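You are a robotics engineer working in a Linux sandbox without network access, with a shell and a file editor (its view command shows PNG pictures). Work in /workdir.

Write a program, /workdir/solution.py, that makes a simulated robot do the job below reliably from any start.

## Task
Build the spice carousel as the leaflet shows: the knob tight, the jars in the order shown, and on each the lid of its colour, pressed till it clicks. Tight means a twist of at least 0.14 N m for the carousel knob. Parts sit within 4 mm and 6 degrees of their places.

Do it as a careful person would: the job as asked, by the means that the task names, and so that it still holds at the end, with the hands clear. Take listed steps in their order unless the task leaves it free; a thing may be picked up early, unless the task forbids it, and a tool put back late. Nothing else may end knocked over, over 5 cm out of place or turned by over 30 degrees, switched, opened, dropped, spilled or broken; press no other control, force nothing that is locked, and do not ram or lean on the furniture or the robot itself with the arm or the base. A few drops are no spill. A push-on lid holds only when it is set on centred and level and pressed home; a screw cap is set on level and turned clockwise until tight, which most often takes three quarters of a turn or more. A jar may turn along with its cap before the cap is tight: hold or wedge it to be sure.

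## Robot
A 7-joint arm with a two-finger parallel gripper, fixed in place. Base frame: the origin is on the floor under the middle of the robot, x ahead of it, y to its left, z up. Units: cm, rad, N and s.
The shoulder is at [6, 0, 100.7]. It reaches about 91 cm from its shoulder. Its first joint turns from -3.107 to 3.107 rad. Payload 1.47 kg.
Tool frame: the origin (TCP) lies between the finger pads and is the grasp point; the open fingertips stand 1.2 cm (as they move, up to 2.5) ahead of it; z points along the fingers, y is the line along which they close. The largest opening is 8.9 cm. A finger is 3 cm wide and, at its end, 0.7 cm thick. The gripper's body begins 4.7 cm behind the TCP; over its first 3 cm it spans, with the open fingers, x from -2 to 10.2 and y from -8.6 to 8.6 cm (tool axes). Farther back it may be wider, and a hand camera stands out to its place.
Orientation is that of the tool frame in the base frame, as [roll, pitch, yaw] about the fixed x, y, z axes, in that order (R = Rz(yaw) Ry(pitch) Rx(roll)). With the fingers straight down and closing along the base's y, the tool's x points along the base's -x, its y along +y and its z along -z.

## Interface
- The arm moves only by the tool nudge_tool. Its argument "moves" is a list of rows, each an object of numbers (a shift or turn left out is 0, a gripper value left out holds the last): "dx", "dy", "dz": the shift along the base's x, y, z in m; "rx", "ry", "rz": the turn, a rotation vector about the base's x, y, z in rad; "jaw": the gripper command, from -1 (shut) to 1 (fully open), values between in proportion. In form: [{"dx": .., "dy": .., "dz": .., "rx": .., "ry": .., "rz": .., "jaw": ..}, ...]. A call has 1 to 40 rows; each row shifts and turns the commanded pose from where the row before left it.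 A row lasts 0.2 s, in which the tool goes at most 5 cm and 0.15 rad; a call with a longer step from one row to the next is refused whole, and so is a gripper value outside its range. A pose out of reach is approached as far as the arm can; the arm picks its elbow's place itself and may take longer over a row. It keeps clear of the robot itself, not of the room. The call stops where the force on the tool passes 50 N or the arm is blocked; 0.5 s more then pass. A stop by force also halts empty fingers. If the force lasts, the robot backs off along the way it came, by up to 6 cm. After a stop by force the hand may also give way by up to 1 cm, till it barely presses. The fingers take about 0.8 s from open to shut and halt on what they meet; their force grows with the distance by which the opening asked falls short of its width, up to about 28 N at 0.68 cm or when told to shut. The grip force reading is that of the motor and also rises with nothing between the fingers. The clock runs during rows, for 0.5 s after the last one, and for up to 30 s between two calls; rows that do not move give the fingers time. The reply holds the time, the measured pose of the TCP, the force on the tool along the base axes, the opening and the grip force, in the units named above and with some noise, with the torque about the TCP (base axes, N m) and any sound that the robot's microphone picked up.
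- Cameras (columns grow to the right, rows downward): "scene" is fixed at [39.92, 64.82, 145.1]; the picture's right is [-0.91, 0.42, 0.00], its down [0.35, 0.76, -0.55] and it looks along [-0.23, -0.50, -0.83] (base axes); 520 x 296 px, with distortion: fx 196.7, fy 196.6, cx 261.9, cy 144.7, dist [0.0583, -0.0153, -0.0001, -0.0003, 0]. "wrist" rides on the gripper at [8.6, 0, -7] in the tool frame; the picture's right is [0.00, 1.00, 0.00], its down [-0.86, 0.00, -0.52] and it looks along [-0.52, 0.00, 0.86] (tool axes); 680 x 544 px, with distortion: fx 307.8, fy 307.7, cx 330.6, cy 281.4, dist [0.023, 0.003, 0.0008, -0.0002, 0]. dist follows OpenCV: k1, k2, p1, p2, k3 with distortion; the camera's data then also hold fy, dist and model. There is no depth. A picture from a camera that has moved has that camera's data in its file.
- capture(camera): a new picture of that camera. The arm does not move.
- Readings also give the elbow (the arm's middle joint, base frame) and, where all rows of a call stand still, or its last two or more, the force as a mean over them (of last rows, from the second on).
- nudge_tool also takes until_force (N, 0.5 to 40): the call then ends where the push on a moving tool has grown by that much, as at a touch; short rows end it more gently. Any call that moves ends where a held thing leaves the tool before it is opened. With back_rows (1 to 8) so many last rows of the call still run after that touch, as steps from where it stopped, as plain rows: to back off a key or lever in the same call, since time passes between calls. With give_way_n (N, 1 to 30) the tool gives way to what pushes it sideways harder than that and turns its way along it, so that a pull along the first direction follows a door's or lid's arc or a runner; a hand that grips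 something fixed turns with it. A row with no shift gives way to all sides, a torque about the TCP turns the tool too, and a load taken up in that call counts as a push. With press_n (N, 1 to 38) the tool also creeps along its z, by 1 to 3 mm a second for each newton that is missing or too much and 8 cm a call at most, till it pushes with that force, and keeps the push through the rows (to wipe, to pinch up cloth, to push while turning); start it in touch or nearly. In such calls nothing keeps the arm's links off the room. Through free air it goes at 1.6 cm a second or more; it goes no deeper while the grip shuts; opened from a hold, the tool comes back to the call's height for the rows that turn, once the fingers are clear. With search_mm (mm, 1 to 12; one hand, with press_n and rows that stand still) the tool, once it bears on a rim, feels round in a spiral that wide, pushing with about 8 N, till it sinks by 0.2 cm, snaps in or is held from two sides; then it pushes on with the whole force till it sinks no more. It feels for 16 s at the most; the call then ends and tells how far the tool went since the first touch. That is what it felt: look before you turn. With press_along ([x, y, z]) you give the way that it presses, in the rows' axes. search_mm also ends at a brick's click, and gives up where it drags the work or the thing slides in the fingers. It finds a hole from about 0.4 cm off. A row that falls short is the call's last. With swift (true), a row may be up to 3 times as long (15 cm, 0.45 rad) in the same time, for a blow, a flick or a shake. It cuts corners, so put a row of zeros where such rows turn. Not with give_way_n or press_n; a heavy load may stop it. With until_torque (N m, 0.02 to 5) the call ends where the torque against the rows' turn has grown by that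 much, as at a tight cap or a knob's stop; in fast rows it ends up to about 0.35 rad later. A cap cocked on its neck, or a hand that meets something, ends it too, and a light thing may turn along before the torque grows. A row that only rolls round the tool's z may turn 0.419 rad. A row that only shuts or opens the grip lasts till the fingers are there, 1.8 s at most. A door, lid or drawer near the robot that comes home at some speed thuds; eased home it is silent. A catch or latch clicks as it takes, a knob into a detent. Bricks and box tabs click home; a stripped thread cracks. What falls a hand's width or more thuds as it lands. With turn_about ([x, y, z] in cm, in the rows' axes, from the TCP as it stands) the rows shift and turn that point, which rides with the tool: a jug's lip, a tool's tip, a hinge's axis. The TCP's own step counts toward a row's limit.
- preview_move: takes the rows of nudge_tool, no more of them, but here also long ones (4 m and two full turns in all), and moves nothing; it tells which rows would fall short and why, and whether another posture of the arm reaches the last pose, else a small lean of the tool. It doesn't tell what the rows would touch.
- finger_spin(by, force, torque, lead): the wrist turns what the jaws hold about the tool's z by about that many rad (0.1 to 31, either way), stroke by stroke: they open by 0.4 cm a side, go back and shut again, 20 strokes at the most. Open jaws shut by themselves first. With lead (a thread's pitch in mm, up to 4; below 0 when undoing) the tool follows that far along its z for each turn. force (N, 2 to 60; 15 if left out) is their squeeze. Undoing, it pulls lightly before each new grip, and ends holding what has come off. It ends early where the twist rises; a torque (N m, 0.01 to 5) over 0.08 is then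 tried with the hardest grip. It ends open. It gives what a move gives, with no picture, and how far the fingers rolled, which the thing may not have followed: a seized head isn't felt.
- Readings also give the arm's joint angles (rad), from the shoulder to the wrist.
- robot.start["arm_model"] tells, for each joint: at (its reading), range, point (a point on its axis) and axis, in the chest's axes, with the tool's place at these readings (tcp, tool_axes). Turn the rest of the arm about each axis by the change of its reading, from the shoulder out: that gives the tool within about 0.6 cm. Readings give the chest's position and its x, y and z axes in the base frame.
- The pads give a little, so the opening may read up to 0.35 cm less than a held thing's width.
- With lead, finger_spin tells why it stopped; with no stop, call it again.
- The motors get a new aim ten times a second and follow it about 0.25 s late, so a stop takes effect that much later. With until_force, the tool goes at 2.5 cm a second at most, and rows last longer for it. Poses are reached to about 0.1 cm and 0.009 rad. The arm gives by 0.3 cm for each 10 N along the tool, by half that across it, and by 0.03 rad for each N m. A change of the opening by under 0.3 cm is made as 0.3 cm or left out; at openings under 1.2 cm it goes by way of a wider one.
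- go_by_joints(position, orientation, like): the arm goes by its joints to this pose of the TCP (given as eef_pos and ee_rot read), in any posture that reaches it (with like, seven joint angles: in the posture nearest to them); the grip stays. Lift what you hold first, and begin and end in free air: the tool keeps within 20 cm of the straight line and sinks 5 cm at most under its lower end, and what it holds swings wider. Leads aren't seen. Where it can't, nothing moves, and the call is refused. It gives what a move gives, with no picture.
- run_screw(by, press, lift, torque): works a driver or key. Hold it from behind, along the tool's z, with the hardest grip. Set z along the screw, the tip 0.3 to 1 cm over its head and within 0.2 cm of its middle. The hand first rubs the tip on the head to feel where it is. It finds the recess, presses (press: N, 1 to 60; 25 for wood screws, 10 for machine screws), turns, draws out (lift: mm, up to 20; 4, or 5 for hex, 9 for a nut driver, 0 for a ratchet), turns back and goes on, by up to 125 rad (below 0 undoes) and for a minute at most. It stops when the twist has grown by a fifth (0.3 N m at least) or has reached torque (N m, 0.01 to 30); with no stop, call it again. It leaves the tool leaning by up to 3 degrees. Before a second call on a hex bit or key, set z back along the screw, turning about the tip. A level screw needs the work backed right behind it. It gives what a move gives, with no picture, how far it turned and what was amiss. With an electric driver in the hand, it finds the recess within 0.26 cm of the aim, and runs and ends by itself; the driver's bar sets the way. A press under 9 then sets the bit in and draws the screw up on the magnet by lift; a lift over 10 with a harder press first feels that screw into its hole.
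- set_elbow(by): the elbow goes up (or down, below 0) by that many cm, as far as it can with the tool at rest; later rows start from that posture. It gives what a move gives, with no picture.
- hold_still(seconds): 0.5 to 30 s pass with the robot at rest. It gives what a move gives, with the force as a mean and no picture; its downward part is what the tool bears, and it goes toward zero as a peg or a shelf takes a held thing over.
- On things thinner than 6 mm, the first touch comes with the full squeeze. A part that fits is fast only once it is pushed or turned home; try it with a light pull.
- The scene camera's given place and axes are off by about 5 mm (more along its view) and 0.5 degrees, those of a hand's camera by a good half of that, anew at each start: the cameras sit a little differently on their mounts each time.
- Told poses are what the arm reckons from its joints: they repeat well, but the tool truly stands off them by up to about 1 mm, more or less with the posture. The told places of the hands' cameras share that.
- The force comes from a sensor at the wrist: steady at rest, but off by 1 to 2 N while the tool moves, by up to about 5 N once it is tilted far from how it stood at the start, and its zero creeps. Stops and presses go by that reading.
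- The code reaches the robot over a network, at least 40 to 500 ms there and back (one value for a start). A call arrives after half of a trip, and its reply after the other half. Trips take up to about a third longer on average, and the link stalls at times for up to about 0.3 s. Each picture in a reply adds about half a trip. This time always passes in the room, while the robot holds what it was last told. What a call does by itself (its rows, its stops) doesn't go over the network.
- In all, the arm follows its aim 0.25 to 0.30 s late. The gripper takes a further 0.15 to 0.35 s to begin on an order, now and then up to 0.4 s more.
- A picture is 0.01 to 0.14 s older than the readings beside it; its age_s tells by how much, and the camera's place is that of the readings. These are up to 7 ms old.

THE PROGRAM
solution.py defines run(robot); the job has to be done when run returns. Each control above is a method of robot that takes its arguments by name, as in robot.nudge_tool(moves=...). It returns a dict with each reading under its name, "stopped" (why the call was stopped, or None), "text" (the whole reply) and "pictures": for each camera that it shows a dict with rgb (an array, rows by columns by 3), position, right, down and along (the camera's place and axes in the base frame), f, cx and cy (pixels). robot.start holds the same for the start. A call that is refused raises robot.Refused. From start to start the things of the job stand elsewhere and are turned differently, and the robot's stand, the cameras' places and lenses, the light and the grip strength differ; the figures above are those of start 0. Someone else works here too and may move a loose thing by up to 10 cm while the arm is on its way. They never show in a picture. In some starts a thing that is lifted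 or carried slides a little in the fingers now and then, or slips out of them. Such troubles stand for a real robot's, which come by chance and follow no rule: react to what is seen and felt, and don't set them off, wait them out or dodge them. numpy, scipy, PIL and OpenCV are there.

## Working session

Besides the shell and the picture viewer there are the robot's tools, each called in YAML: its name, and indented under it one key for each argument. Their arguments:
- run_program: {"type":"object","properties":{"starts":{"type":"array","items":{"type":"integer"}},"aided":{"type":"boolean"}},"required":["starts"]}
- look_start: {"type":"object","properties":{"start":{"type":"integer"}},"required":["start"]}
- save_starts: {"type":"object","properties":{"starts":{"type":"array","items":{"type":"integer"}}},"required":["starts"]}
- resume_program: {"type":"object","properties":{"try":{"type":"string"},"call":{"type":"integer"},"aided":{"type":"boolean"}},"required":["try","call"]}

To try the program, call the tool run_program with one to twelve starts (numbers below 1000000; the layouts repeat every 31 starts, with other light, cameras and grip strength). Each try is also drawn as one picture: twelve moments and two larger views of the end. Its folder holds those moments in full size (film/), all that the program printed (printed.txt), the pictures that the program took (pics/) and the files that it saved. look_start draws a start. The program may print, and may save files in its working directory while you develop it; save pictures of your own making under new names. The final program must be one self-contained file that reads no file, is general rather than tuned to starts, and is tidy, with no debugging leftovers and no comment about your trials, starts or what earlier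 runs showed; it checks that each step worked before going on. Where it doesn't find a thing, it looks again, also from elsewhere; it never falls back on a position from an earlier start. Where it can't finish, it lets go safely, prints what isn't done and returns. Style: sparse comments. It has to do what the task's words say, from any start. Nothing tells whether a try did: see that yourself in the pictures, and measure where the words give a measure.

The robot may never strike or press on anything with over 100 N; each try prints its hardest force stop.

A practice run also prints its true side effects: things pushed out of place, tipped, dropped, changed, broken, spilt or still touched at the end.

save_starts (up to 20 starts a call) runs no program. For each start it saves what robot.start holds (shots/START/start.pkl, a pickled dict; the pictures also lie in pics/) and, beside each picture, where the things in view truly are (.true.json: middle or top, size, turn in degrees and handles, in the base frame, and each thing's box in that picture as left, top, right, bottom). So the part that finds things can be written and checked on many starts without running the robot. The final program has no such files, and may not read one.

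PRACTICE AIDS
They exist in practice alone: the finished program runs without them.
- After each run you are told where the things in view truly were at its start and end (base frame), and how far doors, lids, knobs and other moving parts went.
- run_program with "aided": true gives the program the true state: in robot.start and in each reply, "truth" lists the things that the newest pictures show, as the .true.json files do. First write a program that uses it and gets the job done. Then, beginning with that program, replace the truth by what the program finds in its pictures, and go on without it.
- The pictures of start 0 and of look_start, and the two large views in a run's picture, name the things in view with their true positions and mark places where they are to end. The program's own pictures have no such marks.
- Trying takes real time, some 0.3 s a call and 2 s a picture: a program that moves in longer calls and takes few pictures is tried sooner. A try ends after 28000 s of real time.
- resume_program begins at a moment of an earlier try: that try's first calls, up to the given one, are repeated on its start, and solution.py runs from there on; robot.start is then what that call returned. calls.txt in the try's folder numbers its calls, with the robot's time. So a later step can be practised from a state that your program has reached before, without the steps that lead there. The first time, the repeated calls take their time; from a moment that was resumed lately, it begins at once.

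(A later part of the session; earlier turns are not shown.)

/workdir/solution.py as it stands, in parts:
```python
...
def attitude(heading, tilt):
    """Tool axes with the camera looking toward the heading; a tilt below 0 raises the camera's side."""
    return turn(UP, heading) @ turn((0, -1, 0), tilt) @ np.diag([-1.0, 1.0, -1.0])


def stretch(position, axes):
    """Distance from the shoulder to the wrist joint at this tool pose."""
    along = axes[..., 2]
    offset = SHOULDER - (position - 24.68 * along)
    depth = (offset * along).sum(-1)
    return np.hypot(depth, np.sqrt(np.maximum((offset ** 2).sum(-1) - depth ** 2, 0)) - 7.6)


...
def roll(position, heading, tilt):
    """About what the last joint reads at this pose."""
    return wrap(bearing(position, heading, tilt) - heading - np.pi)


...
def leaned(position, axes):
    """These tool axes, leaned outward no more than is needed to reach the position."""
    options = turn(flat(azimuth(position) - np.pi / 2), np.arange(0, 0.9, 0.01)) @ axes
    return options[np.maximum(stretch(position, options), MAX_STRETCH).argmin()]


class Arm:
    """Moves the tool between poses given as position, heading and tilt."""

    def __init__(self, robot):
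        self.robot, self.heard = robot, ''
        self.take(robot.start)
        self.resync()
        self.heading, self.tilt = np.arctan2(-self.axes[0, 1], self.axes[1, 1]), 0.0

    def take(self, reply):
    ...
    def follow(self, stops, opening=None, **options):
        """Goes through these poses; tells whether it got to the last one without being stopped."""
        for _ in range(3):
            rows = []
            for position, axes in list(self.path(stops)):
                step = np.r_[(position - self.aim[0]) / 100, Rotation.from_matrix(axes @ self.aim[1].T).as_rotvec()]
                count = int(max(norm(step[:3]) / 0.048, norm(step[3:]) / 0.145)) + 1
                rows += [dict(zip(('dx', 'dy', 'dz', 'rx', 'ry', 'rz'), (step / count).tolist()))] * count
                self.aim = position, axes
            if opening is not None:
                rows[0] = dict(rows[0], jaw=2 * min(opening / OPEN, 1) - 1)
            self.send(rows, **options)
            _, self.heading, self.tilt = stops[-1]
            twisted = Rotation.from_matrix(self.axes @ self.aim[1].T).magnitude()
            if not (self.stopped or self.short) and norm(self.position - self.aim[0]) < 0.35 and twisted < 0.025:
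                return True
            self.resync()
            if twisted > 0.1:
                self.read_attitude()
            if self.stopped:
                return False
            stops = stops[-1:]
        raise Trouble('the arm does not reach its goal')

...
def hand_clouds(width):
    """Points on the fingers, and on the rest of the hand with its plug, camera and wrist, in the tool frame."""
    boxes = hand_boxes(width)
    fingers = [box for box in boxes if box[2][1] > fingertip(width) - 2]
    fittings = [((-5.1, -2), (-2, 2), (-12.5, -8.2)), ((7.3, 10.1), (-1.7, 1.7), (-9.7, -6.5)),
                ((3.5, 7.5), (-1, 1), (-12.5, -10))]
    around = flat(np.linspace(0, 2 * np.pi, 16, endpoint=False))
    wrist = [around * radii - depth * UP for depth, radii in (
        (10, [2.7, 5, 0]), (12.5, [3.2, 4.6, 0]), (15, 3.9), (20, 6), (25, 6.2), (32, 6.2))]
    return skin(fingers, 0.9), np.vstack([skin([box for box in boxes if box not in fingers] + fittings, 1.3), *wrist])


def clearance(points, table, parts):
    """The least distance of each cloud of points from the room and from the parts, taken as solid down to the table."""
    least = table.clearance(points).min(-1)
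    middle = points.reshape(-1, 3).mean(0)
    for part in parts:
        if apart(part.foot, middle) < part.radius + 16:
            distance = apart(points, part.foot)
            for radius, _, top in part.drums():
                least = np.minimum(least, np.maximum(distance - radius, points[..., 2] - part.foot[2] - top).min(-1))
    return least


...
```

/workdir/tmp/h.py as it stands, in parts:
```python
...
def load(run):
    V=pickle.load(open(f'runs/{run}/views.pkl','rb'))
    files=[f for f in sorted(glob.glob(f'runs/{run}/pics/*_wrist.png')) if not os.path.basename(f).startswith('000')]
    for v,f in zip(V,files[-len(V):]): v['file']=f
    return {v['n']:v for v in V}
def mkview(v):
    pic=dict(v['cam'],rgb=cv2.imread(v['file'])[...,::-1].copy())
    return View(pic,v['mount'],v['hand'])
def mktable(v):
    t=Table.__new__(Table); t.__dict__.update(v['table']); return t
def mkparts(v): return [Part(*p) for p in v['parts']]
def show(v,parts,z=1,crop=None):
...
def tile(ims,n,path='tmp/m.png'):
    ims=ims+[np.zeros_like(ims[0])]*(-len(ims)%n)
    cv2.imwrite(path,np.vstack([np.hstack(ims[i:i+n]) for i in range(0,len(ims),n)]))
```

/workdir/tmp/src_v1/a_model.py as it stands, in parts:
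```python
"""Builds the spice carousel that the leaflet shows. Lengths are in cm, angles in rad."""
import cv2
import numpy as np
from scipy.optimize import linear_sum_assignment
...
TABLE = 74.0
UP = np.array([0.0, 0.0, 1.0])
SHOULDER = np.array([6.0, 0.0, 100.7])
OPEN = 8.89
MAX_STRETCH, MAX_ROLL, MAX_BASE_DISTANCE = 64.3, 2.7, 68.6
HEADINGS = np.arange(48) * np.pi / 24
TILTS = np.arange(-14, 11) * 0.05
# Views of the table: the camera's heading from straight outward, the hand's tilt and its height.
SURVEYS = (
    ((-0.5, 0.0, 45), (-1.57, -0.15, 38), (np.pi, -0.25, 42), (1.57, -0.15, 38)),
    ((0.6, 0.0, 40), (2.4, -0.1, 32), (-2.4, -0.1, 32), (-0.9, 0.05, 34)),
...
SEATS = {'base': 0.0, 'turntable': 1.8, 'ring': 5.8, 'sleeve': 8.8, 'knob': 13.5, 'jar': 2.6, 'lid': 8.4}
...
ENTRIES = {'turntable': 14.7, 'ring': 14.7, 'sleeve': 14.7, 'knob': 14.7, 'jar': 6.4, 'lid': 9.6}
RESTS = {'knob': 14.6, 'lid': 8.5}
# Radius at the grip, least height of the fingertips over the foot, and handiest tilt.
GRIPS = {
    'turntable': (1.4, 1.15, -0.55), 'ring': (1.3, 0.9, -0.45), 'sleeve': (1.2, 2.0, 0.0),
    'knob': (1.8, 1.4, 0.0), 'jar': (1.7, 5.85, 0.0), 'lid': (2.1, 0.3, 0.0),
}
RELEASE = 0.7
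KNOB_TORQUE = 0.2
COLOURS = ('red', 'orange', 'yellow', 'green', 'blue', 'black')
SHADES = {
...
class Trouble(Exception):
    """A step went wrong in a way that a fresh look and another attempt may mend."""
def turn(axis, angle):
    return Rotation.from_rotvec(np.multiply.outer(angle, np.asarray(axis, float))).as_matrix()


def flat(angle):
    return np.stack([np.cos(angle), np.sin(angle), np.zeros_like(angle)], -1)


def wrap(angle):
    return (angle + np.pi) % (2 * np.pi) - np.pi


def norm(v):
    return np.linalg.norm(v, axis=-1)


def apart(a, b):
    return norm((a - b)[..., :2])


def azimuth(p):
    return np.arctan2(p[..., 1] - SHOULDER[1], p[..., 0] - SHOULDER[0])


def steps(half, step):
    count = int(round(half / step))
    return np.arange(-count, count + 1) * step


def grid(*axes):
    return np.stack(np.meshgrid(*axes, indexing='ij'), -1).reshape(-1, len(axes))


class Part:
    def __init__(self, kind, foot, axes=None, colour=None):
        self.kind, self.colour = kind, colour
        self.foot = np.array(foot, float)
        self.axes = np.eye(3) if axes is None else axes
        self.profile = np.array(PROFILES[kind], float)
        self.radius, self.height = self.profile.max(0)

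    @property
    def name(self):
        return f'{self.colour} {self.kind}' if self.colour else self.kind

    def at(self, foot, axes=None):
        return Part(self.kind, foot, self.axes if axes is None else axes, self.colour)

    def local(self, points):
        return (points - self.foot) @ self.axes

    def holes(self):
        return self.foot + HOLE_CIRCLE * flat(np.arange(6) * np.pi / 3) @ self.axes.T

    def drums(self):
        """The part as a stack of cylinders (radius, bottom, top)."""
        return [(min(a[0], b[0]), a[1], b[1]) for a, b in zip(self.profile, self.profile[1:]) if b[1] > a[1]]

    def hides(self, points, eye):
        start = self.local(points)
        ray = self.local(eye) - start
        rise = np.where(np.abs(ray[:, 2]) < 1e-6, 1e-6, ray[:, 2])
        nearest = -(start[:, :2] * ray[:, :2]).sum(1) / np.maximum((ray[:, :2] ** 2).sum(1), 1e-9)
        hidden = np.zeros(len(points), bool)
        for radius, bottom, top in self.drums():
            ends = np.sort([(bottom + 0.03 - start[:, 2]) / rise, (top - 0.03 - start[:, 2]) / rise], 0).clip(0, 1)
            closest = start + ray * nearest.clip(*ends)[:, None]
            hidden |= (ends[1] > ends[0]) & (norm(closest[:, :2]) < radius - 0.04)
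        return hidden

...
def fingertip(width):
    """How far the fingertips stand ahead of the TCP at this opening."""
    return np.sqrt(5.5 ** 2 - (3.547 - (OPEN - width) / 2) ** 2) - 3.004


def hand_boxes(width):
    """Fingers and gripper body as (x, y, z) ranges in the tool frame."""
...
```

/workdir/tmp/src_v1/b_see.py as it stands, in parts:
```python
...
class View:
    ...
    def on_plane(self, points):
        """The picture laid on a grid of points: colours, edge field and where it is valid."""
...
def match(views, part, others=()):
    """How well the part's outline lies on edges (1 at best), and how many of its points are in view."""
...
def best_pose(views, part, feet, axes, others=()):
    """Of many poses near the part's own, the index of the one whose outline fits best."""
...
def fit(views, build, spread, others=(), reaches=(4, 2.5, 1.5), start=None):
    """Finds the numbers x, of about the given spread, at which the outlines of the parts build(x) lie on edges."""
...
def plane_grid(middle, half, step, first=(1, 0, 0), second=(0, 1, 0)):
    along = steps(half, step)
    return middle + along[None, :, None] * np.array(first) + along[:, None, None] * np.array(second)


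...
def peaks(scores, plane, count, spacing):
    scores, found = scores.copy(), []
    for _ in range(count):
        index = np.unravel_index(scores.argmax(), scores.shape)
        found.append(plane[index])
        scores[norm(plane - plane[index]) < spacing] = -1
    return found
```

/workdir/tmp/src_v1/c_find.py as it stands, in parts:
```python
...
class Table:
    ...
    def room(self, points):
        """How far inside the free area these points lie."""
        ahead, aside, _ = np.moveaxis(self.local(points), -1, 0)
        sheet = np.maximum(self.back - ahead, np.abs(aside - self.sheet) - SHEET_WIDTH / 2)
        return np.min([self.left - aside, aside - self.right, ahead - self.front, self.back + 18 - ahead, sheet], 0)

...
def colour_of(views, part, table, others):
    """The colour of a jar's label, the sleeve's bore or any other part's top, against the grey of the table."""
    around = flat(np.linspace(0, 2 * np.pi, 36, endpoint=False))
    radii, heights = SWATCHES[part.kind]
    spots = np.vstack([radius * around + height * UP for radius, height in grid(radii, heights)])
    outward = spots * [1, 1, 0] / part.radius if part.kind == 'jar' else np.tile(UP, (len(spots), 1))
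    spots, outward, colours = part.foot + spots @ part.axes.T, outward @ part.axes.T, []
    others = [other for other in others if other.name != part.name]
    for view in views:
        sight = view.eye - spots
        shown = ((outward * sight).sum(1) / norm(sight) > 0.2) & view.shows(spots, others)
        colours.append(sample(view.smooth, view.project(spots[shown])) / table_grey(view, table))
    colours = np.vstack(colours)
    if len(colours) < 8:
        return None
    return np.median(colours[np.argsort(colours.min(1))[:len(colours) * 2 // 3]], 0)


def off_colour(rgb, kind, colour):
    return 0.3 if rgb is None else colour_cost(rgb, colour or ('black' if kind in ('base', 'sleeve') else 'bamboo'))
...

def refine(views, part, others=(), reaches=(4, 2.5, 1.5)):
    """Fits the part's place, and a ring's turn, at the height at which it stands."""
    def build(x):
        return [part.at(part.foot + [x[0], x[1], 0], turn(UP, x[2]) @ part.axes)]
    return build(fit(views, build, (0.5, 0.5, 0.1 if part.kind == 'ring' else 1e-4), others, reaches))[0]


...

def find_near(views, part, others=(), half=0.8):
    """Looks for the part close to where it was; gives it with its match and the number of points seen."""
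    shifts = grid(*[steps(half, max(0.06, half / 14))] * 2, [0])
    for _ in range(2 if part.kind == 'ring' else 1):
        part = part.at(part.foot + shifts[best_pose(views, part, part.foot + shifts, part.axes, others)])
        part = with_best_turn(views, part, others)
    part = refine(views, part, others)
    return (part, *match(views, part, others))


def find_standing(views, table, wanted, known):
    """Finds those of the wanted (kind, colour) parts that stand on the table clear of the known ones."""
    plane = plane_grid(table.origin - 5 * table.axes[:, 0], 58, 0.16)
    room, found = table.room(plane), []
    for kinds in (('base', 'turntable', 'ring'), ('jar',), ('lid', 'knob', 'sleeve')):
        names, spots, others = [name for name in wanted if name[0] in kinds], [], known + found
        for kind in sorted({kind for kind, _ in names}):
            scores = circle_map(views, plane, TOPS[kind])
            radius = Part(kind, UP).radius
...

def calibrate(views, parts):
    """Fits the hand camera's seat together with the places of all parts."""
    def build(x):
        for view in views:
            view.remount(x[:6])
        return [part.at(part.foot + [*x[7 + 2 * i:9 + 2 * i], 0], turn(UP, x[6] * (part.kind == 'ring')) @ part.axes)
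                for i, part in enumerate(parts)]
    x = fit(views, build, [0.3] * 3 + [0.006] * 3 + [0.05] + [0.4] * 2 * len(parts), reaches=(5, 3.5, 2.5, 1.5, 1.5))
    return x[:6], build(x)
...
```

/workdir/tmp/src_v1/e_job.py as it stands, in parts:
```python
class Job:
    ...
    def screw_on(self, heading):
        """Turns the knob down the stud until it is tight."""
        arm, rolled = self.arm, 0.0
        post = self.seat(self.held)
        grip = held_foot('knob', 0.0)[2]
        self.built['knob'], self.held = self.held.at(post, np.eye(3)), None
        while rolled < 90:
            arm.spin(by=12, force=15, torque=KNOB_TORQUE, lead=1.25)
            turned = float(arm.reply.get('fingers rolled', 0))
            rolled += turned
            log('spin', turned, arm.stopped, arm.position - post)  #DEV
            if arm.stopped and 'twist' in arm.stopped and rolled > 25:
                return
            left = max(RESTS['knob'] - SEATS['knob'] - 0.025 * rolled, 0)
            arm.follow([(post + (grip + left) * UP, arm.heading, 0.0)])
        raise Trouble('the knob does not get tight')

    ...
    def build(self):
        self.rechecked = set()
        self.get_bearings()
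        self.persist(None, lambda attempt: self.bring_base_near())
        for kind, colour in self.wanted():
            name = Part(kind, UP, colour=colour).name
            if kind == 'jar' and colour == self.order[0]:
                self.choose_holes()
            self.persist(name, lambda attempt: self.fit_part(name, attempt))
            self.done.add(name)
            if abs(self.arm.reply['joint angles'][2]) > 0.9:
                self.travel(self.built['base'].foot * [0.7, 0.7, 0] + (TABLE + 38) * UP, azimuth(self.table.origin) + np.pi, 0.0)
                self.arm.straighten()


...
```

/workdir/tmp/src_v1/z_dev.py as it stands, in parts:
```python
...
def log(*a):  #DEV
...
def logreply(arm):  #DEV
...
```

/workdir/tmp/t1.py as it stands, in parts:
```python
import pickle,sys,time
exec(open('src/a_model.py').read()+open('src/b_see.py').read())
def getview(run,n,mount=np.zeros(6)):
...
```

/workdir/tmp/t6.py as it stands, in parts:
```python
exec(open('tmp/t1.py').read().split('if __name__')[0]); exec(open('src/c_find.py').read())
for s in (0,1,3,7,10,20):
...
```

```bash
cd /workdir; python - <<'E'
import re
def sub(path, old, new, cnt=1):
    s=open(path).read(); assert s.count(old)>=1, (path, old[:60]); open(path,'w').write(s.replace(old,new) if cnt==0 else s.replace(old,new,cnt))
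A='src/a_model.py'
sub(A,"TILTS = np.arange(-14, 11) * 0.05\n","TILTS = np.arange(-14, 11) * 0.05\n# Tilts from which a quarter turn of the hand leads to another tilt that clears the table.\nTIPPING = np.r_[-1.2:-0.8:0.05, 0.37:0.77:0.05]\n")
sub(A,"RESTS = {'knob': 14.6, 'lid': 8.5}","RESTS = {**SEATS, 'knob': 14.25, 'lid': 8.6}")
sub(A,"RELEASE = 0.7\nKNOB_TORQUE = 0.2\n","# How much wider than a part the fingers open on the table and in the carousel.\nWIDE, NARROW = 1.6, 0.7\nKNOB_TORQUE, KNOB_LEAD, KNOB_LEAST_TURN = 0.2, 1.25, 25\n")
sub(A,"""        self.radius, self.height = self.profile.max(0)

    @property
    def name(self):
        return f'{self.colour} {self.kind}' if self.colour else self.kind

    def at(self, foot, axes=None):
        return Part(self.kind, foot, self.axes if axes is None else axes, self.colour)
""","""        self.radius, self.height = self.profile.max(0)
        self.name = f'{colour} {kind}' if colour else kind
        self.axis = self.axes[:, 2]
        self.middle = self.foot + self.axis * self.height / 2
        self.upright, self.lying = self.axis[2] > 0.7, abs(self.axis[2]) <= 0.7
        self.extent = np.hypot(self.radius, self.lying * self.height / 2)

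    def at(self, foot, axes=None):
        return Part(self.kind, foot, self.axes if axes is None else axes, self.colour)

    def moved(self, x, y, spin):
        \"\"\"The part shifted level and turned about the vertical through its middle.\"\"\"
        spin = turn(UP, spin)
        return self.at(self.middle + [x, y, 0] + spin @ (self.foot - self.middle), spin @ self.axes)

    def resting(self, spot):
        \"\"\"The part at rest on this spot of the table, in the posture nearest to its present one.\"\"\"
        axis = self.axis * ([1, 1, 0] if self.lying else UP)
        axes = Rotation.align_vectors([axis], [self.axis])[0].as_matrix() @ self.axes
        middle = np.r_[spot[:2], TABLE + (self.radius if self.lying else self.height / 2)]
        return self.at(middle - axes[:, 2] * self.height / 2, axes)
""")
sub(A,"""    def hides(self, points, eye):""","""    def columns(self):
        \"\"\"Upright cylinders (place, radius, top) that stand in for the part as an obstacle.\"\"\"
        if self.upright:
            return [(self.foot, radius, self.foot[2] + top) for radius, _, top in self.drums()]
        reach = max(self.height / 2 - self.radius / 2, 0)
        top = self.middle[2] + (self.radius if self.lying else self.height / 2)
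        return [(self.middle + share * reach * self.axis, self.radius, top) for share in (-1, 0, 1)]

    def hides(self, points, eye):""")
sub(A,"""def azimuth(p):
    return np.arctan2(p[..., 1] - SHOULDER[1], p[..., 0] - SHOULDER[0])
""","""def direction(v):
    return np.arctan2(v[..., 1], v[..., 0])


def azimuth(p):
    return direction(p - SHOULDER)
""")
C='src/c_find.py'
s=open(C).read()
i=s.index('def refine('); j=s.index('def find_standing(')
s=s[:i]+'''def find_near(views, part, others=(), half=0.8):
    """Looks for the part close to where it was; gives it with its match and the number of points seen."""
    shifts = grid(*[steps(half, max(0.06, half / 14))] * 2, [0])
    swing = np.pi / 6 if part.kind == 'ring' else 0.2 * part.lying
    for _ in range(2 if swing else 1):
        part = part.at(part.foot + shifts[best_pose(views, part, part.foot + shifts, part.axes, others)])
        if swing:
            turned = [part.moved(0, 0, spin) for spin in steps(swing, 0.015)]
            feet, axes = np.array([p.foot for p in turned]), np.array([p.axes for p in turned])
            part = turned[best_pose(views, part, feet, axes, others)]
    part = part.moved(*fit(views, lambda x: [part.moved(*x)], (0.5, 0.5, 0.1 if swing else 1e-4), others))
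    return (part, *match(views, part, others))


'''+s[j:]
open(C,'w').write(s)
E
cat > src/d_arm.py <<'E'


def attitude(heading, tilt):
    """Tool axes with the camera looking toward the heading; a tilt below 0 raises the camera's side."""
    return turn(UP, heading) @ turn((0, -1, 0), tilt) @ np.diag([-1.0, 1.0, -1.0])


def stretch(position, axes):
    """Distance from the shoulder to the wrist joint at this tool pose."""
    along = axes[..., 2]
    offset = SHOULDER - (position - HAND_LENGTH * along)
    depth = (offset * along).sum(-1)
    return np.hypot(depth, np.sqrt(np.maximum((offset ** 2).sum(-1) - depth ** 2, 0)) - WRIST_OFFSET)


def bearing(position, heading, tilt):
    return azimuth(position - HAND_LENGTH * np.sin(tilt)[..., None] * flat(heading))


def roll(position, heading, tilt):
    """About what the last joint reads at this pose."""
    return wrap(bearing(position, heading, tilt) - heading - np.pi)


def forearm(position, axes):
    """Two points inside the forearm, and how far the hand is bent away from its line (0 is singular)."""
    along = axes[..., 2]
    end = position - HAND_LENGTH * along
    way = azimuth(end)
    side = flat(way + np.pi / 2)
    offset = np.cross(along, side)
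    wrist = end - WRIST_OFFSET * offset / norm(offset)[..., None]
    span = norm(wrist - SHOULDER)
    opening = np.arccos(np.clip((span ** 2 + FOREARM ** 2 - UPPER_ARM ** 2) / (2 * FOREARM * span), -1, 1))
    pitch = (np.arcsin((wrist[..., 2] - SHOULDER[2]) / span) - opening - 0.22)[..., None]
    line = np.cos(pitch) * flat(way) + np.sin(pitch) * UP
    bend = (along * np.cross(side, line)).sum(-1) + np.abs((along * side).sum(-1))
    return np.stack([wrist, wrist - 9 * line], -2), bend


def within_reach(position, heading, tilt):
    axes = attitude(heading, tilt)
    inner = apart(position - HAND_LENGTH * axes[..., 2], SHOULDER)
    rolled = np.abs(roll(position, heading, tilt)) + 0.5 * max(abs(tilt) - 0.3, 0)
    return (stretch(position, axes) < MAX_STRETCH) & (inner > 19) & (rolled < MAX_ROLL)


def leaned(position, axes):
    """These tool axes, leaned outward no more than is needed to reach the position."""
    options = turn(flat(azimuth(position) - np.pi / 2), np.arange(0, 0.9, 0.01)) @ axes
    return options[np.maximum(stretch(position, options), MAX_STRETCH).argmin()]


class Arm:
    """Moves the tool between poses given as position, heading and tilt."""

    def __init__(self, robot):
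        self.robot, self.heard = robot, ''
        self.take(robot.start)
        self.resync()
        self.read_attitude()

    def take(self, reply):
        self.reply, self.width, self.joints = reply, reply['width'], reply['joint angles']
        self.position = np.array(reply['eef_pos'], float)
        self.axes = Rotation.from_euler('xyz', reply['ee_rot']).as_matrix()
        self.heard += str(reply.get('heard') or '')
        self.stopped = reply.get('stopped')
        self.short = any('reach' in key for key in reply)
        logreply(self)  #DEV

    def call(self, control, **arguments):
        try:
            self.take(control(**arguments))
        except self.robot.Refused as refusal:
            self.resync()
            raise Trouble(f'a call was refused: {refusal}') from refusal

    def resync(self):
        self.aim = self.position, self.axes

    def read_attitude(self):
        self.heading = np.arctan2(-self.axes[0, 1], self.axes[1, 1])
        self.tilt = np.arctan2(-self.axes[2, 0], -self.axes[2, 2])

    def send(self, rows, **options):
        for first in range(0, len(rows), 40):
            self.call(self.robot.nudge_tool, moves=rows[first:first + 40], **options)
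            if self.stopped or self.short:
                return

    def path(self, stops):
        """Poses along the way, each with the index of the stop it leads to; turns avoid the last joint's end."""
        position, heading, tilt = self.aim[0], self.heading, self.tilt
        rolled = self.joints[6]
        for index, (goal, new_heading, new_tilt) in enumerate(stops):
            turning = wrap(new_heading - heading)
            rolled += wrap(bearing(goal, new_heading, new_tilt) - bearing(position, heading, tilt)) - turning
            laps = np.round((rolled - roll(goal, new_heading, new_tilt)) / (2 * np.pi))
            if abs(turning) > 0.2 or abs(rolled) > 3.04:
                turning, rolled = turning + 2 * np.pi * laps, rolled - 2 * np.pi * laps
            count = int(max(norm(goal - position) / 3.5, np.hypot(turning, new_tilt - tilt) / 0.12)) + 1
            for share in np.arange(1, count + 1) / count:
                point = position + share * (goal - position)
                yield index, point, leaned(point, attitude(heading + share * turning, tilt + share * (new_tilt - tilt)))
            position, heading, tilt = goal, new_heading, new_tilt

    def miss(self, position, axes):
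        return norm(self.position - position), Rotation.from_matrix(self.axes @ axes.T).magnitude()

    def follow(self, stops, opening=None, **options):
        """Goes through these poses; tells whether it got to the last one without being stopped."""
        for _ in range(3):
            rows, poses = [], list(self.path(stops))
            for _, position, axes in poses:
                step = np.r_[(position - self.aim[0]) / 100, Rotation.from_matrix(axes @ self.aim[1].T).as_rotvec()]
                count = int(max(norm(step[:3]) / 0.048, norm(step[3:]) / 0.145)) + 1
                rows += [dict(zip(('dx', 'dy', 'dz', 'rx', 'ry', 'rz'), (step / count).tolist()))] * count
                self.aim = position, axes
            if opening is not None:
                rows[0] = dict(rows[0], jaw=2 * min(opening / OPEN, 1) - 1)
            self.send(rows, **options)
            _, self.heading, self.tilt = stops[-1]
            distance, angle = self.miss(*self.aim)
            if not (self.stopped or self.short) and distance < 0.35 and angle < 0.025:
                return True
            self.resync()
            if angle > 0.1:
                self.read_attitude()
            if self.stopped:
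                return False
            stops = stops[min(poses, key=lambda pose: np.dot(self.miss(*pose[1:]), (1, 20)))[0]:]
            self.raise_elbow()
        raise Trouble('the arm does not reach its goal')

    def move(self, position, **options):
        return self.follow([(position, self.heading, self.tilt)], **options)

    def set_opening(self, width):
        self.send([{'jaw': 2 * min(width / OPEN, 1) - 1}])

    def press(self, force, rows=3, **options):
        self.send([{}] * rows, press_n=force, press_along=[0, 0, -1], **options)
        self.resync()

    def spin(self, **options):
        """Turns what is between the fingers; tells how far they rolled and whether the twist stopped them."""
        self.call(self.robot.finger_spin, **options)
        self.resync()
        self.read_attitude()
        return abs(float(self.reply.get('fingers rolled', 0))), 'twist' in (self.stopped or '')

    def raise_elbow(self):
        """Brings an elbow that has swung aside back above the line from the shoulder to the wrist."""
        wrist = forearm(self.position, self.axes)[0][0]
        aside = (np.array(self.reply['elbow']) - SHOULDER) @ flat(azimuth(wrist) + np.pi / 2)
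        if abs(aside) > 7:
            log('elbow', aside, self.reply['elbow'])  #DEV
            self.call(self.robot.set_elbow, by=40)
            log('elbow after', self.reply['elbow'], self.reply['text'][:150])  #DEV
            self.resync()


def grip_width(part):
    return 2 * (GRIPS[part.kind][0] if part.upright else part.radius)


def grip_position(part, heading, tilt):
    """Where the TCP stands to grip the part. A tipped part is taken so that it can be set down a quarter turn on."""
    axes, tip = attitude(heading, tilt), fingertip(grip_width(part))
    if part.upright:
        along = np.clip(1.4 * tilt, -0.8, 0.8)
        height = GRIPS[part.kind][1] + (1.5 - abs(along)) * abs(np.sin(tilt))
        return part.foot + height * UP - axes @ [along, 0, tip]
    below, beside = (part.radius, part.height / 2)[::1 if part.lying else -1]
    down = min(below - 0.3 - 1.5 * abs(np.sin(tilt)), 0.9)
    ahead = np.sign(tilt) * min(beside - 0.3 - 1.5 * np.cos(tilt), 0.9) * (abs(tilt) > 0.3)
    return part.middle - down * UP + ahead * flat(heading) - axes @ [0, 0, tip]


def skin(boxes, spacing):
    points = []
    for box in boxes:
        cloud = grid(*[np.linspace(low, high, int(abs(high - low) / spacing) + 2) for low, high in box])
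        points.append(cloud[((cloud == cloud.min(0)) | (cloud == cloud.max(0))).any(1)])
    return np.vstack(points)


@functools.cache
def hand_clouds(width):
    """Points on the fingers, and on the rest of the hand with its plug, camera and wrist, in the tool frame."""
    boxes = hand_boxes(width)
    fingers = [box for box in boxes if box[2][1] > fingertip(width) - 2]
    fittings = [((-5.1, -2), (-2, 2), (-12.5, -8.2)), ((7.3, 10.1), (-1.7, 1.7), (-9.7, -6.5)),
                ((3.5, 7.5), (-1, 1), (-12.5, -10))]
    around = flat(np.linspace(0, 2 * np.pi, 16, endpoint=False))
    wrist = [around * radii - depth * UP for depth, radii in (
        (10, [2.7, 5, 0]), (12.5, [3.2, 4.6, 0]), (15, 3.9), (17.5, 5), (20, 6), (23, 6.2), (26, 6.2), (29, 6.2),
        (32, 6.2))]
    return skin(fingers, 0.9), np.vstack([skin([box for box in boxes if box not in fingers] + fittings, 1.3), *wrist])


def clearance(points, table, parts):
    """The least distance of each cloud of points from the room and from the parts, taken as solid down to the table."""
    least = table.clearance(points).min(-1)
    for part in parts:
        for place, radius, top in part.columns():
            low = (points[..., 2] < top + 7).any(0)
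            gaps = np.maximum(apart(points[:, low], place) - radius, points[:, low, 2] - top)
            least = np.minimum(least, gaps.min(-1, initial=np.inf))
    return least


def hand_costs(positions, headings, tilt, lift, opening, table, parts):
    """How cramped each of these poses is, with a lift above it to be within reach; inf where it cannot be."""
    costs = np.full(len(headings), np.inf)
    good = within_reach(positions + lift * UP, headings, tilt)
    if good.any():
        positions, headings, axes = positions[good], headings[good], attitude(headings[good], tilt)
        fingers, body = (positions[:, None] + cloud @ np.swapaxes(axes, 1, 2) for cloud in hand_clouds(opening))
        bones, bend = forearm(positions, axes)
        close = [part for part in parts if apart(part.middle, positions[0]) < part.extent + 20 + 25 * abs(tilt)]
        near, far = clearance(fingers, table, close), clearance(body, table, close)
        free = (near > 0) & (far > 0.3) & (body[..., 2].min(1) > TABLE + 0.6) & (clearance(bones, table, parts) > 6)
        cost = np.exp(-near / 0.35) + np.exp((0.4 - far) / 0.5) + 0.01 * roll(positions, headings, tilt) ** 2
        costs[good] = np.where(free & (bend > -0.2), cost + 0.3 * np.exp(-bend / 0.15), np.inf)
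    return costs
E
python - <<'E'
p='/workdir/src/a_model.py'; s=open(p).read()
s=s.replace('import cv2\n','import functools\n\nimport cv2\n',1).replace('OPEN = 8.89\n','UPPER_ARM, FOREARM, WRIST_OFFSET, HAND_LENGTH = 29.77, 35.12, 7.6, 24.68\nOPEN = 8.89\n',1)
open(p,'w').write(s)
E
```

```text
(no output)
```

```bash
cd /workdir; python - <<'E'
def sub(path, old, new):
    s=open(path).read(); assert s.count(old)==1, (path, s.count(old), old[:60]); open(path,'w').write(s.replace(old,new))
A='src/a_model.py'; D='src/d_arm.py'; C='src/c_find.py'
sub(A,"TIPPING = np.r_[-1.2:-0.8:0.05, 0.37:0.77:0.05]","TIPPING = np.array([-1.12, -1.04, -0.96, 0.45, 0.53, 0.61])")
sub(D,"if abs(turning) > 0.2 or abs(rolled) > 3.04:","if abs(turning) > 0.2 or apart(goal, position) > 3:")
sub(D,"""            count = int(max(norm(goal - position) / 3.5, np.hypot(turning, new_tilt - tilt) / 0.12)) + 1
            for share in np.arange(1, count + 1) / count:
""","""            count = int(max(norm(goal - position) / 3.5, np.hypot(turning, new_tilt - tilt) / 0.12) + 0.999)
            for share in np.linspace(0, 1, max(count, index == 0) + 1)[1:]:
""")
sub(C,"""    spots, outward, colours = part.foot + spots @ part.axes.T, outward @ part.axes.T, []
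""","""    spots, outward, colours = part.foot + spots @ part.axes.T, outward @ part.axes.T, []
    if not part.upright and part.kind != 'jar':
        spots, outward = part.middle + 0.6 * around, UP
""")
sub(C,"""def calibrate(views, parts):""",'''def strange_spots(views, table, known, count):
    """Places on the table that look unlike it and that the known parts do not account for."""
    plane = plane_grid(table.origin + 1.5 * UP, 58, 0.5)
    inside, total, weight = table.room(plane), 0, 0
    for view in views:
        image, _, valid = view.on_plane(plane)
        ground = view.eye + (plane - view.eye) * (view.eye[2] - TABLE) / (view.eye[2] - TABLE - 1.5)
        valid = (valid > 0.5) & (table.room(ground) > 0)
        for part in known:
            valid[valid] = ~part.hides(ground[valid], view.eye)
        valid = cv2.erode(valid.astype(np.float32), np.ones((3, 3)))
        shade = np.log(image + 0.1)
        usual = cv2.blur(shade * valid[..., None], (21, 21)) / (cv2.blur(valid, (21, 21))[..., None] + 1e-3)
        total = total + cv2.blur(valid * norm(shade - usual).clip(0, 0.6), (5, 5))
        weight = weight + cv2.blur(valid, (5, 5))
    if DEBUG is not None: DEBUG.append(total / (weight + 0.5) * (inside > -1))  #DEV
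    return peaks(total / (weight + 0.5) * (inside > -1), plane, count, 3.5)


def postures(views, part, spot, others):
    """The best fits of the part near this spot: upright, upside down and lying on its side."""
    turns = [turn(UP, angle) @ turn((0, 1, 0), np.pi / 2) for angle in HEADINGS]
    shifts, lying = grid(*[steps(2, 0.2)] * 2, [0]), []
    for axes in turns:
        guess = part.at(spot, axes).resting(spot)
        guess = guess.at(guess.foot + shifts[best_pose(views, guess, guess.foot + shifts, guess.axes, others)])
        lying.append((match(views, guess, others)[0], guess))
    guesses = [(guess, 0.4) for _, guess in sorted(lying, key=lambda option: -option[0])[:3]]
    guesses += [(part.at(spot, turn((0, 1, 0), angle)).resting(spot), 2) for angle in (0, np.pi)]
    return [find_near(views, guess, others, half) for guess, half in guesses]


def find_fallen(views, table, part, known, hints):
    """Finds a small part that may have fallen over, at one of the hinted places or elsewhere; None if it is not seen."""
    options = []
    for spot in hints + strange_spots(views, table, known, 4):
        for guess, score, count in postures(views, part, spot, known):
            free = all(apart(guess.middle, other.middle) > other.radius + 0.8 for other in known)
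            if free and count > 20 and score > 0.2:
                off = off_colour(colour_of(views, guess, table, known), part.kind, part.colour)
                options.append((score - 0.6 * off, guess))
                log('  option', guess.name, guess.middle, guess.axis, score, count, off)  #DEV
    merit, best = max(options, key=lambda option: option[0], default=(0, None))
    return best if merit > 0.1 else None


def calibrate(views, parts):''')
E
cat > tmp/t6.py <<'E'
exec(open('tmp/h.py').read())
V=load('016_start20'); views=[mkview(V[n]) for n in (177,179,181,183)]; T=mktable(V[185]); known=mkparts(V[185])
DEBUG=[]; t=time.time()
p=find_fallen(views,T,Part('jar',UP,colour='yellow'),known,[]); print(time.time()-t,p.middle,p.axis)
m=cv2.resize(np.clip(DEBUG[0]*400,0,255).astype(np.uint8),(400,400))
tile([show(v,[p],3,(p.middle,200)) for v in views]+[cv2.cvtColor(m,8)],5)
E
python tmp/t6.py
```

```text
  option yellow jar [41.67 17.52 76.1 ] [-0.82  0.58 -0.  ] 0.5520125781519402 418 0.0016740587798703215
  option yellow jar [41.67 17.52 76.1 ] [-0.82  0.58  0.  ] 0.5521104158618715 418 0.0016740587798703215
  option yellow jar [41.77 17.48 76.1 ] [ 0.78 -0.63  0.  ] 0.3142037756233153 503 0.0024806792731155215
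  option yellow jar [43.42 16.44 77.5 ] [ 0.  0. -1.] 0.22046095260576326 321 0.25077497501306395
  option yellow jar [41.67 17.52 76.1 ] [-0.82  0.58 -0.  ] 0.5521301796994389 418 0.0018471089890228283
  option yellow jar [41.67 17.52 76.1 ] [-0.82  0.58  0.  ] 0.5521104158618765 418 0.0016740587798703215
  option yellow jar [41.67 17.52 76.1 ] [-0.82  0.58 -0.  ] 0.5519531679638499 418 0.0018917243226706884
  option yellow jar [43.76 16.   77.5 ] [ 0.  0. -1.] 0.24942741280905206 318 0.2867057391423811
10.714317560195923 [41.67 17.52 76.1 ] [-0.82  0.58  0.  ]
```

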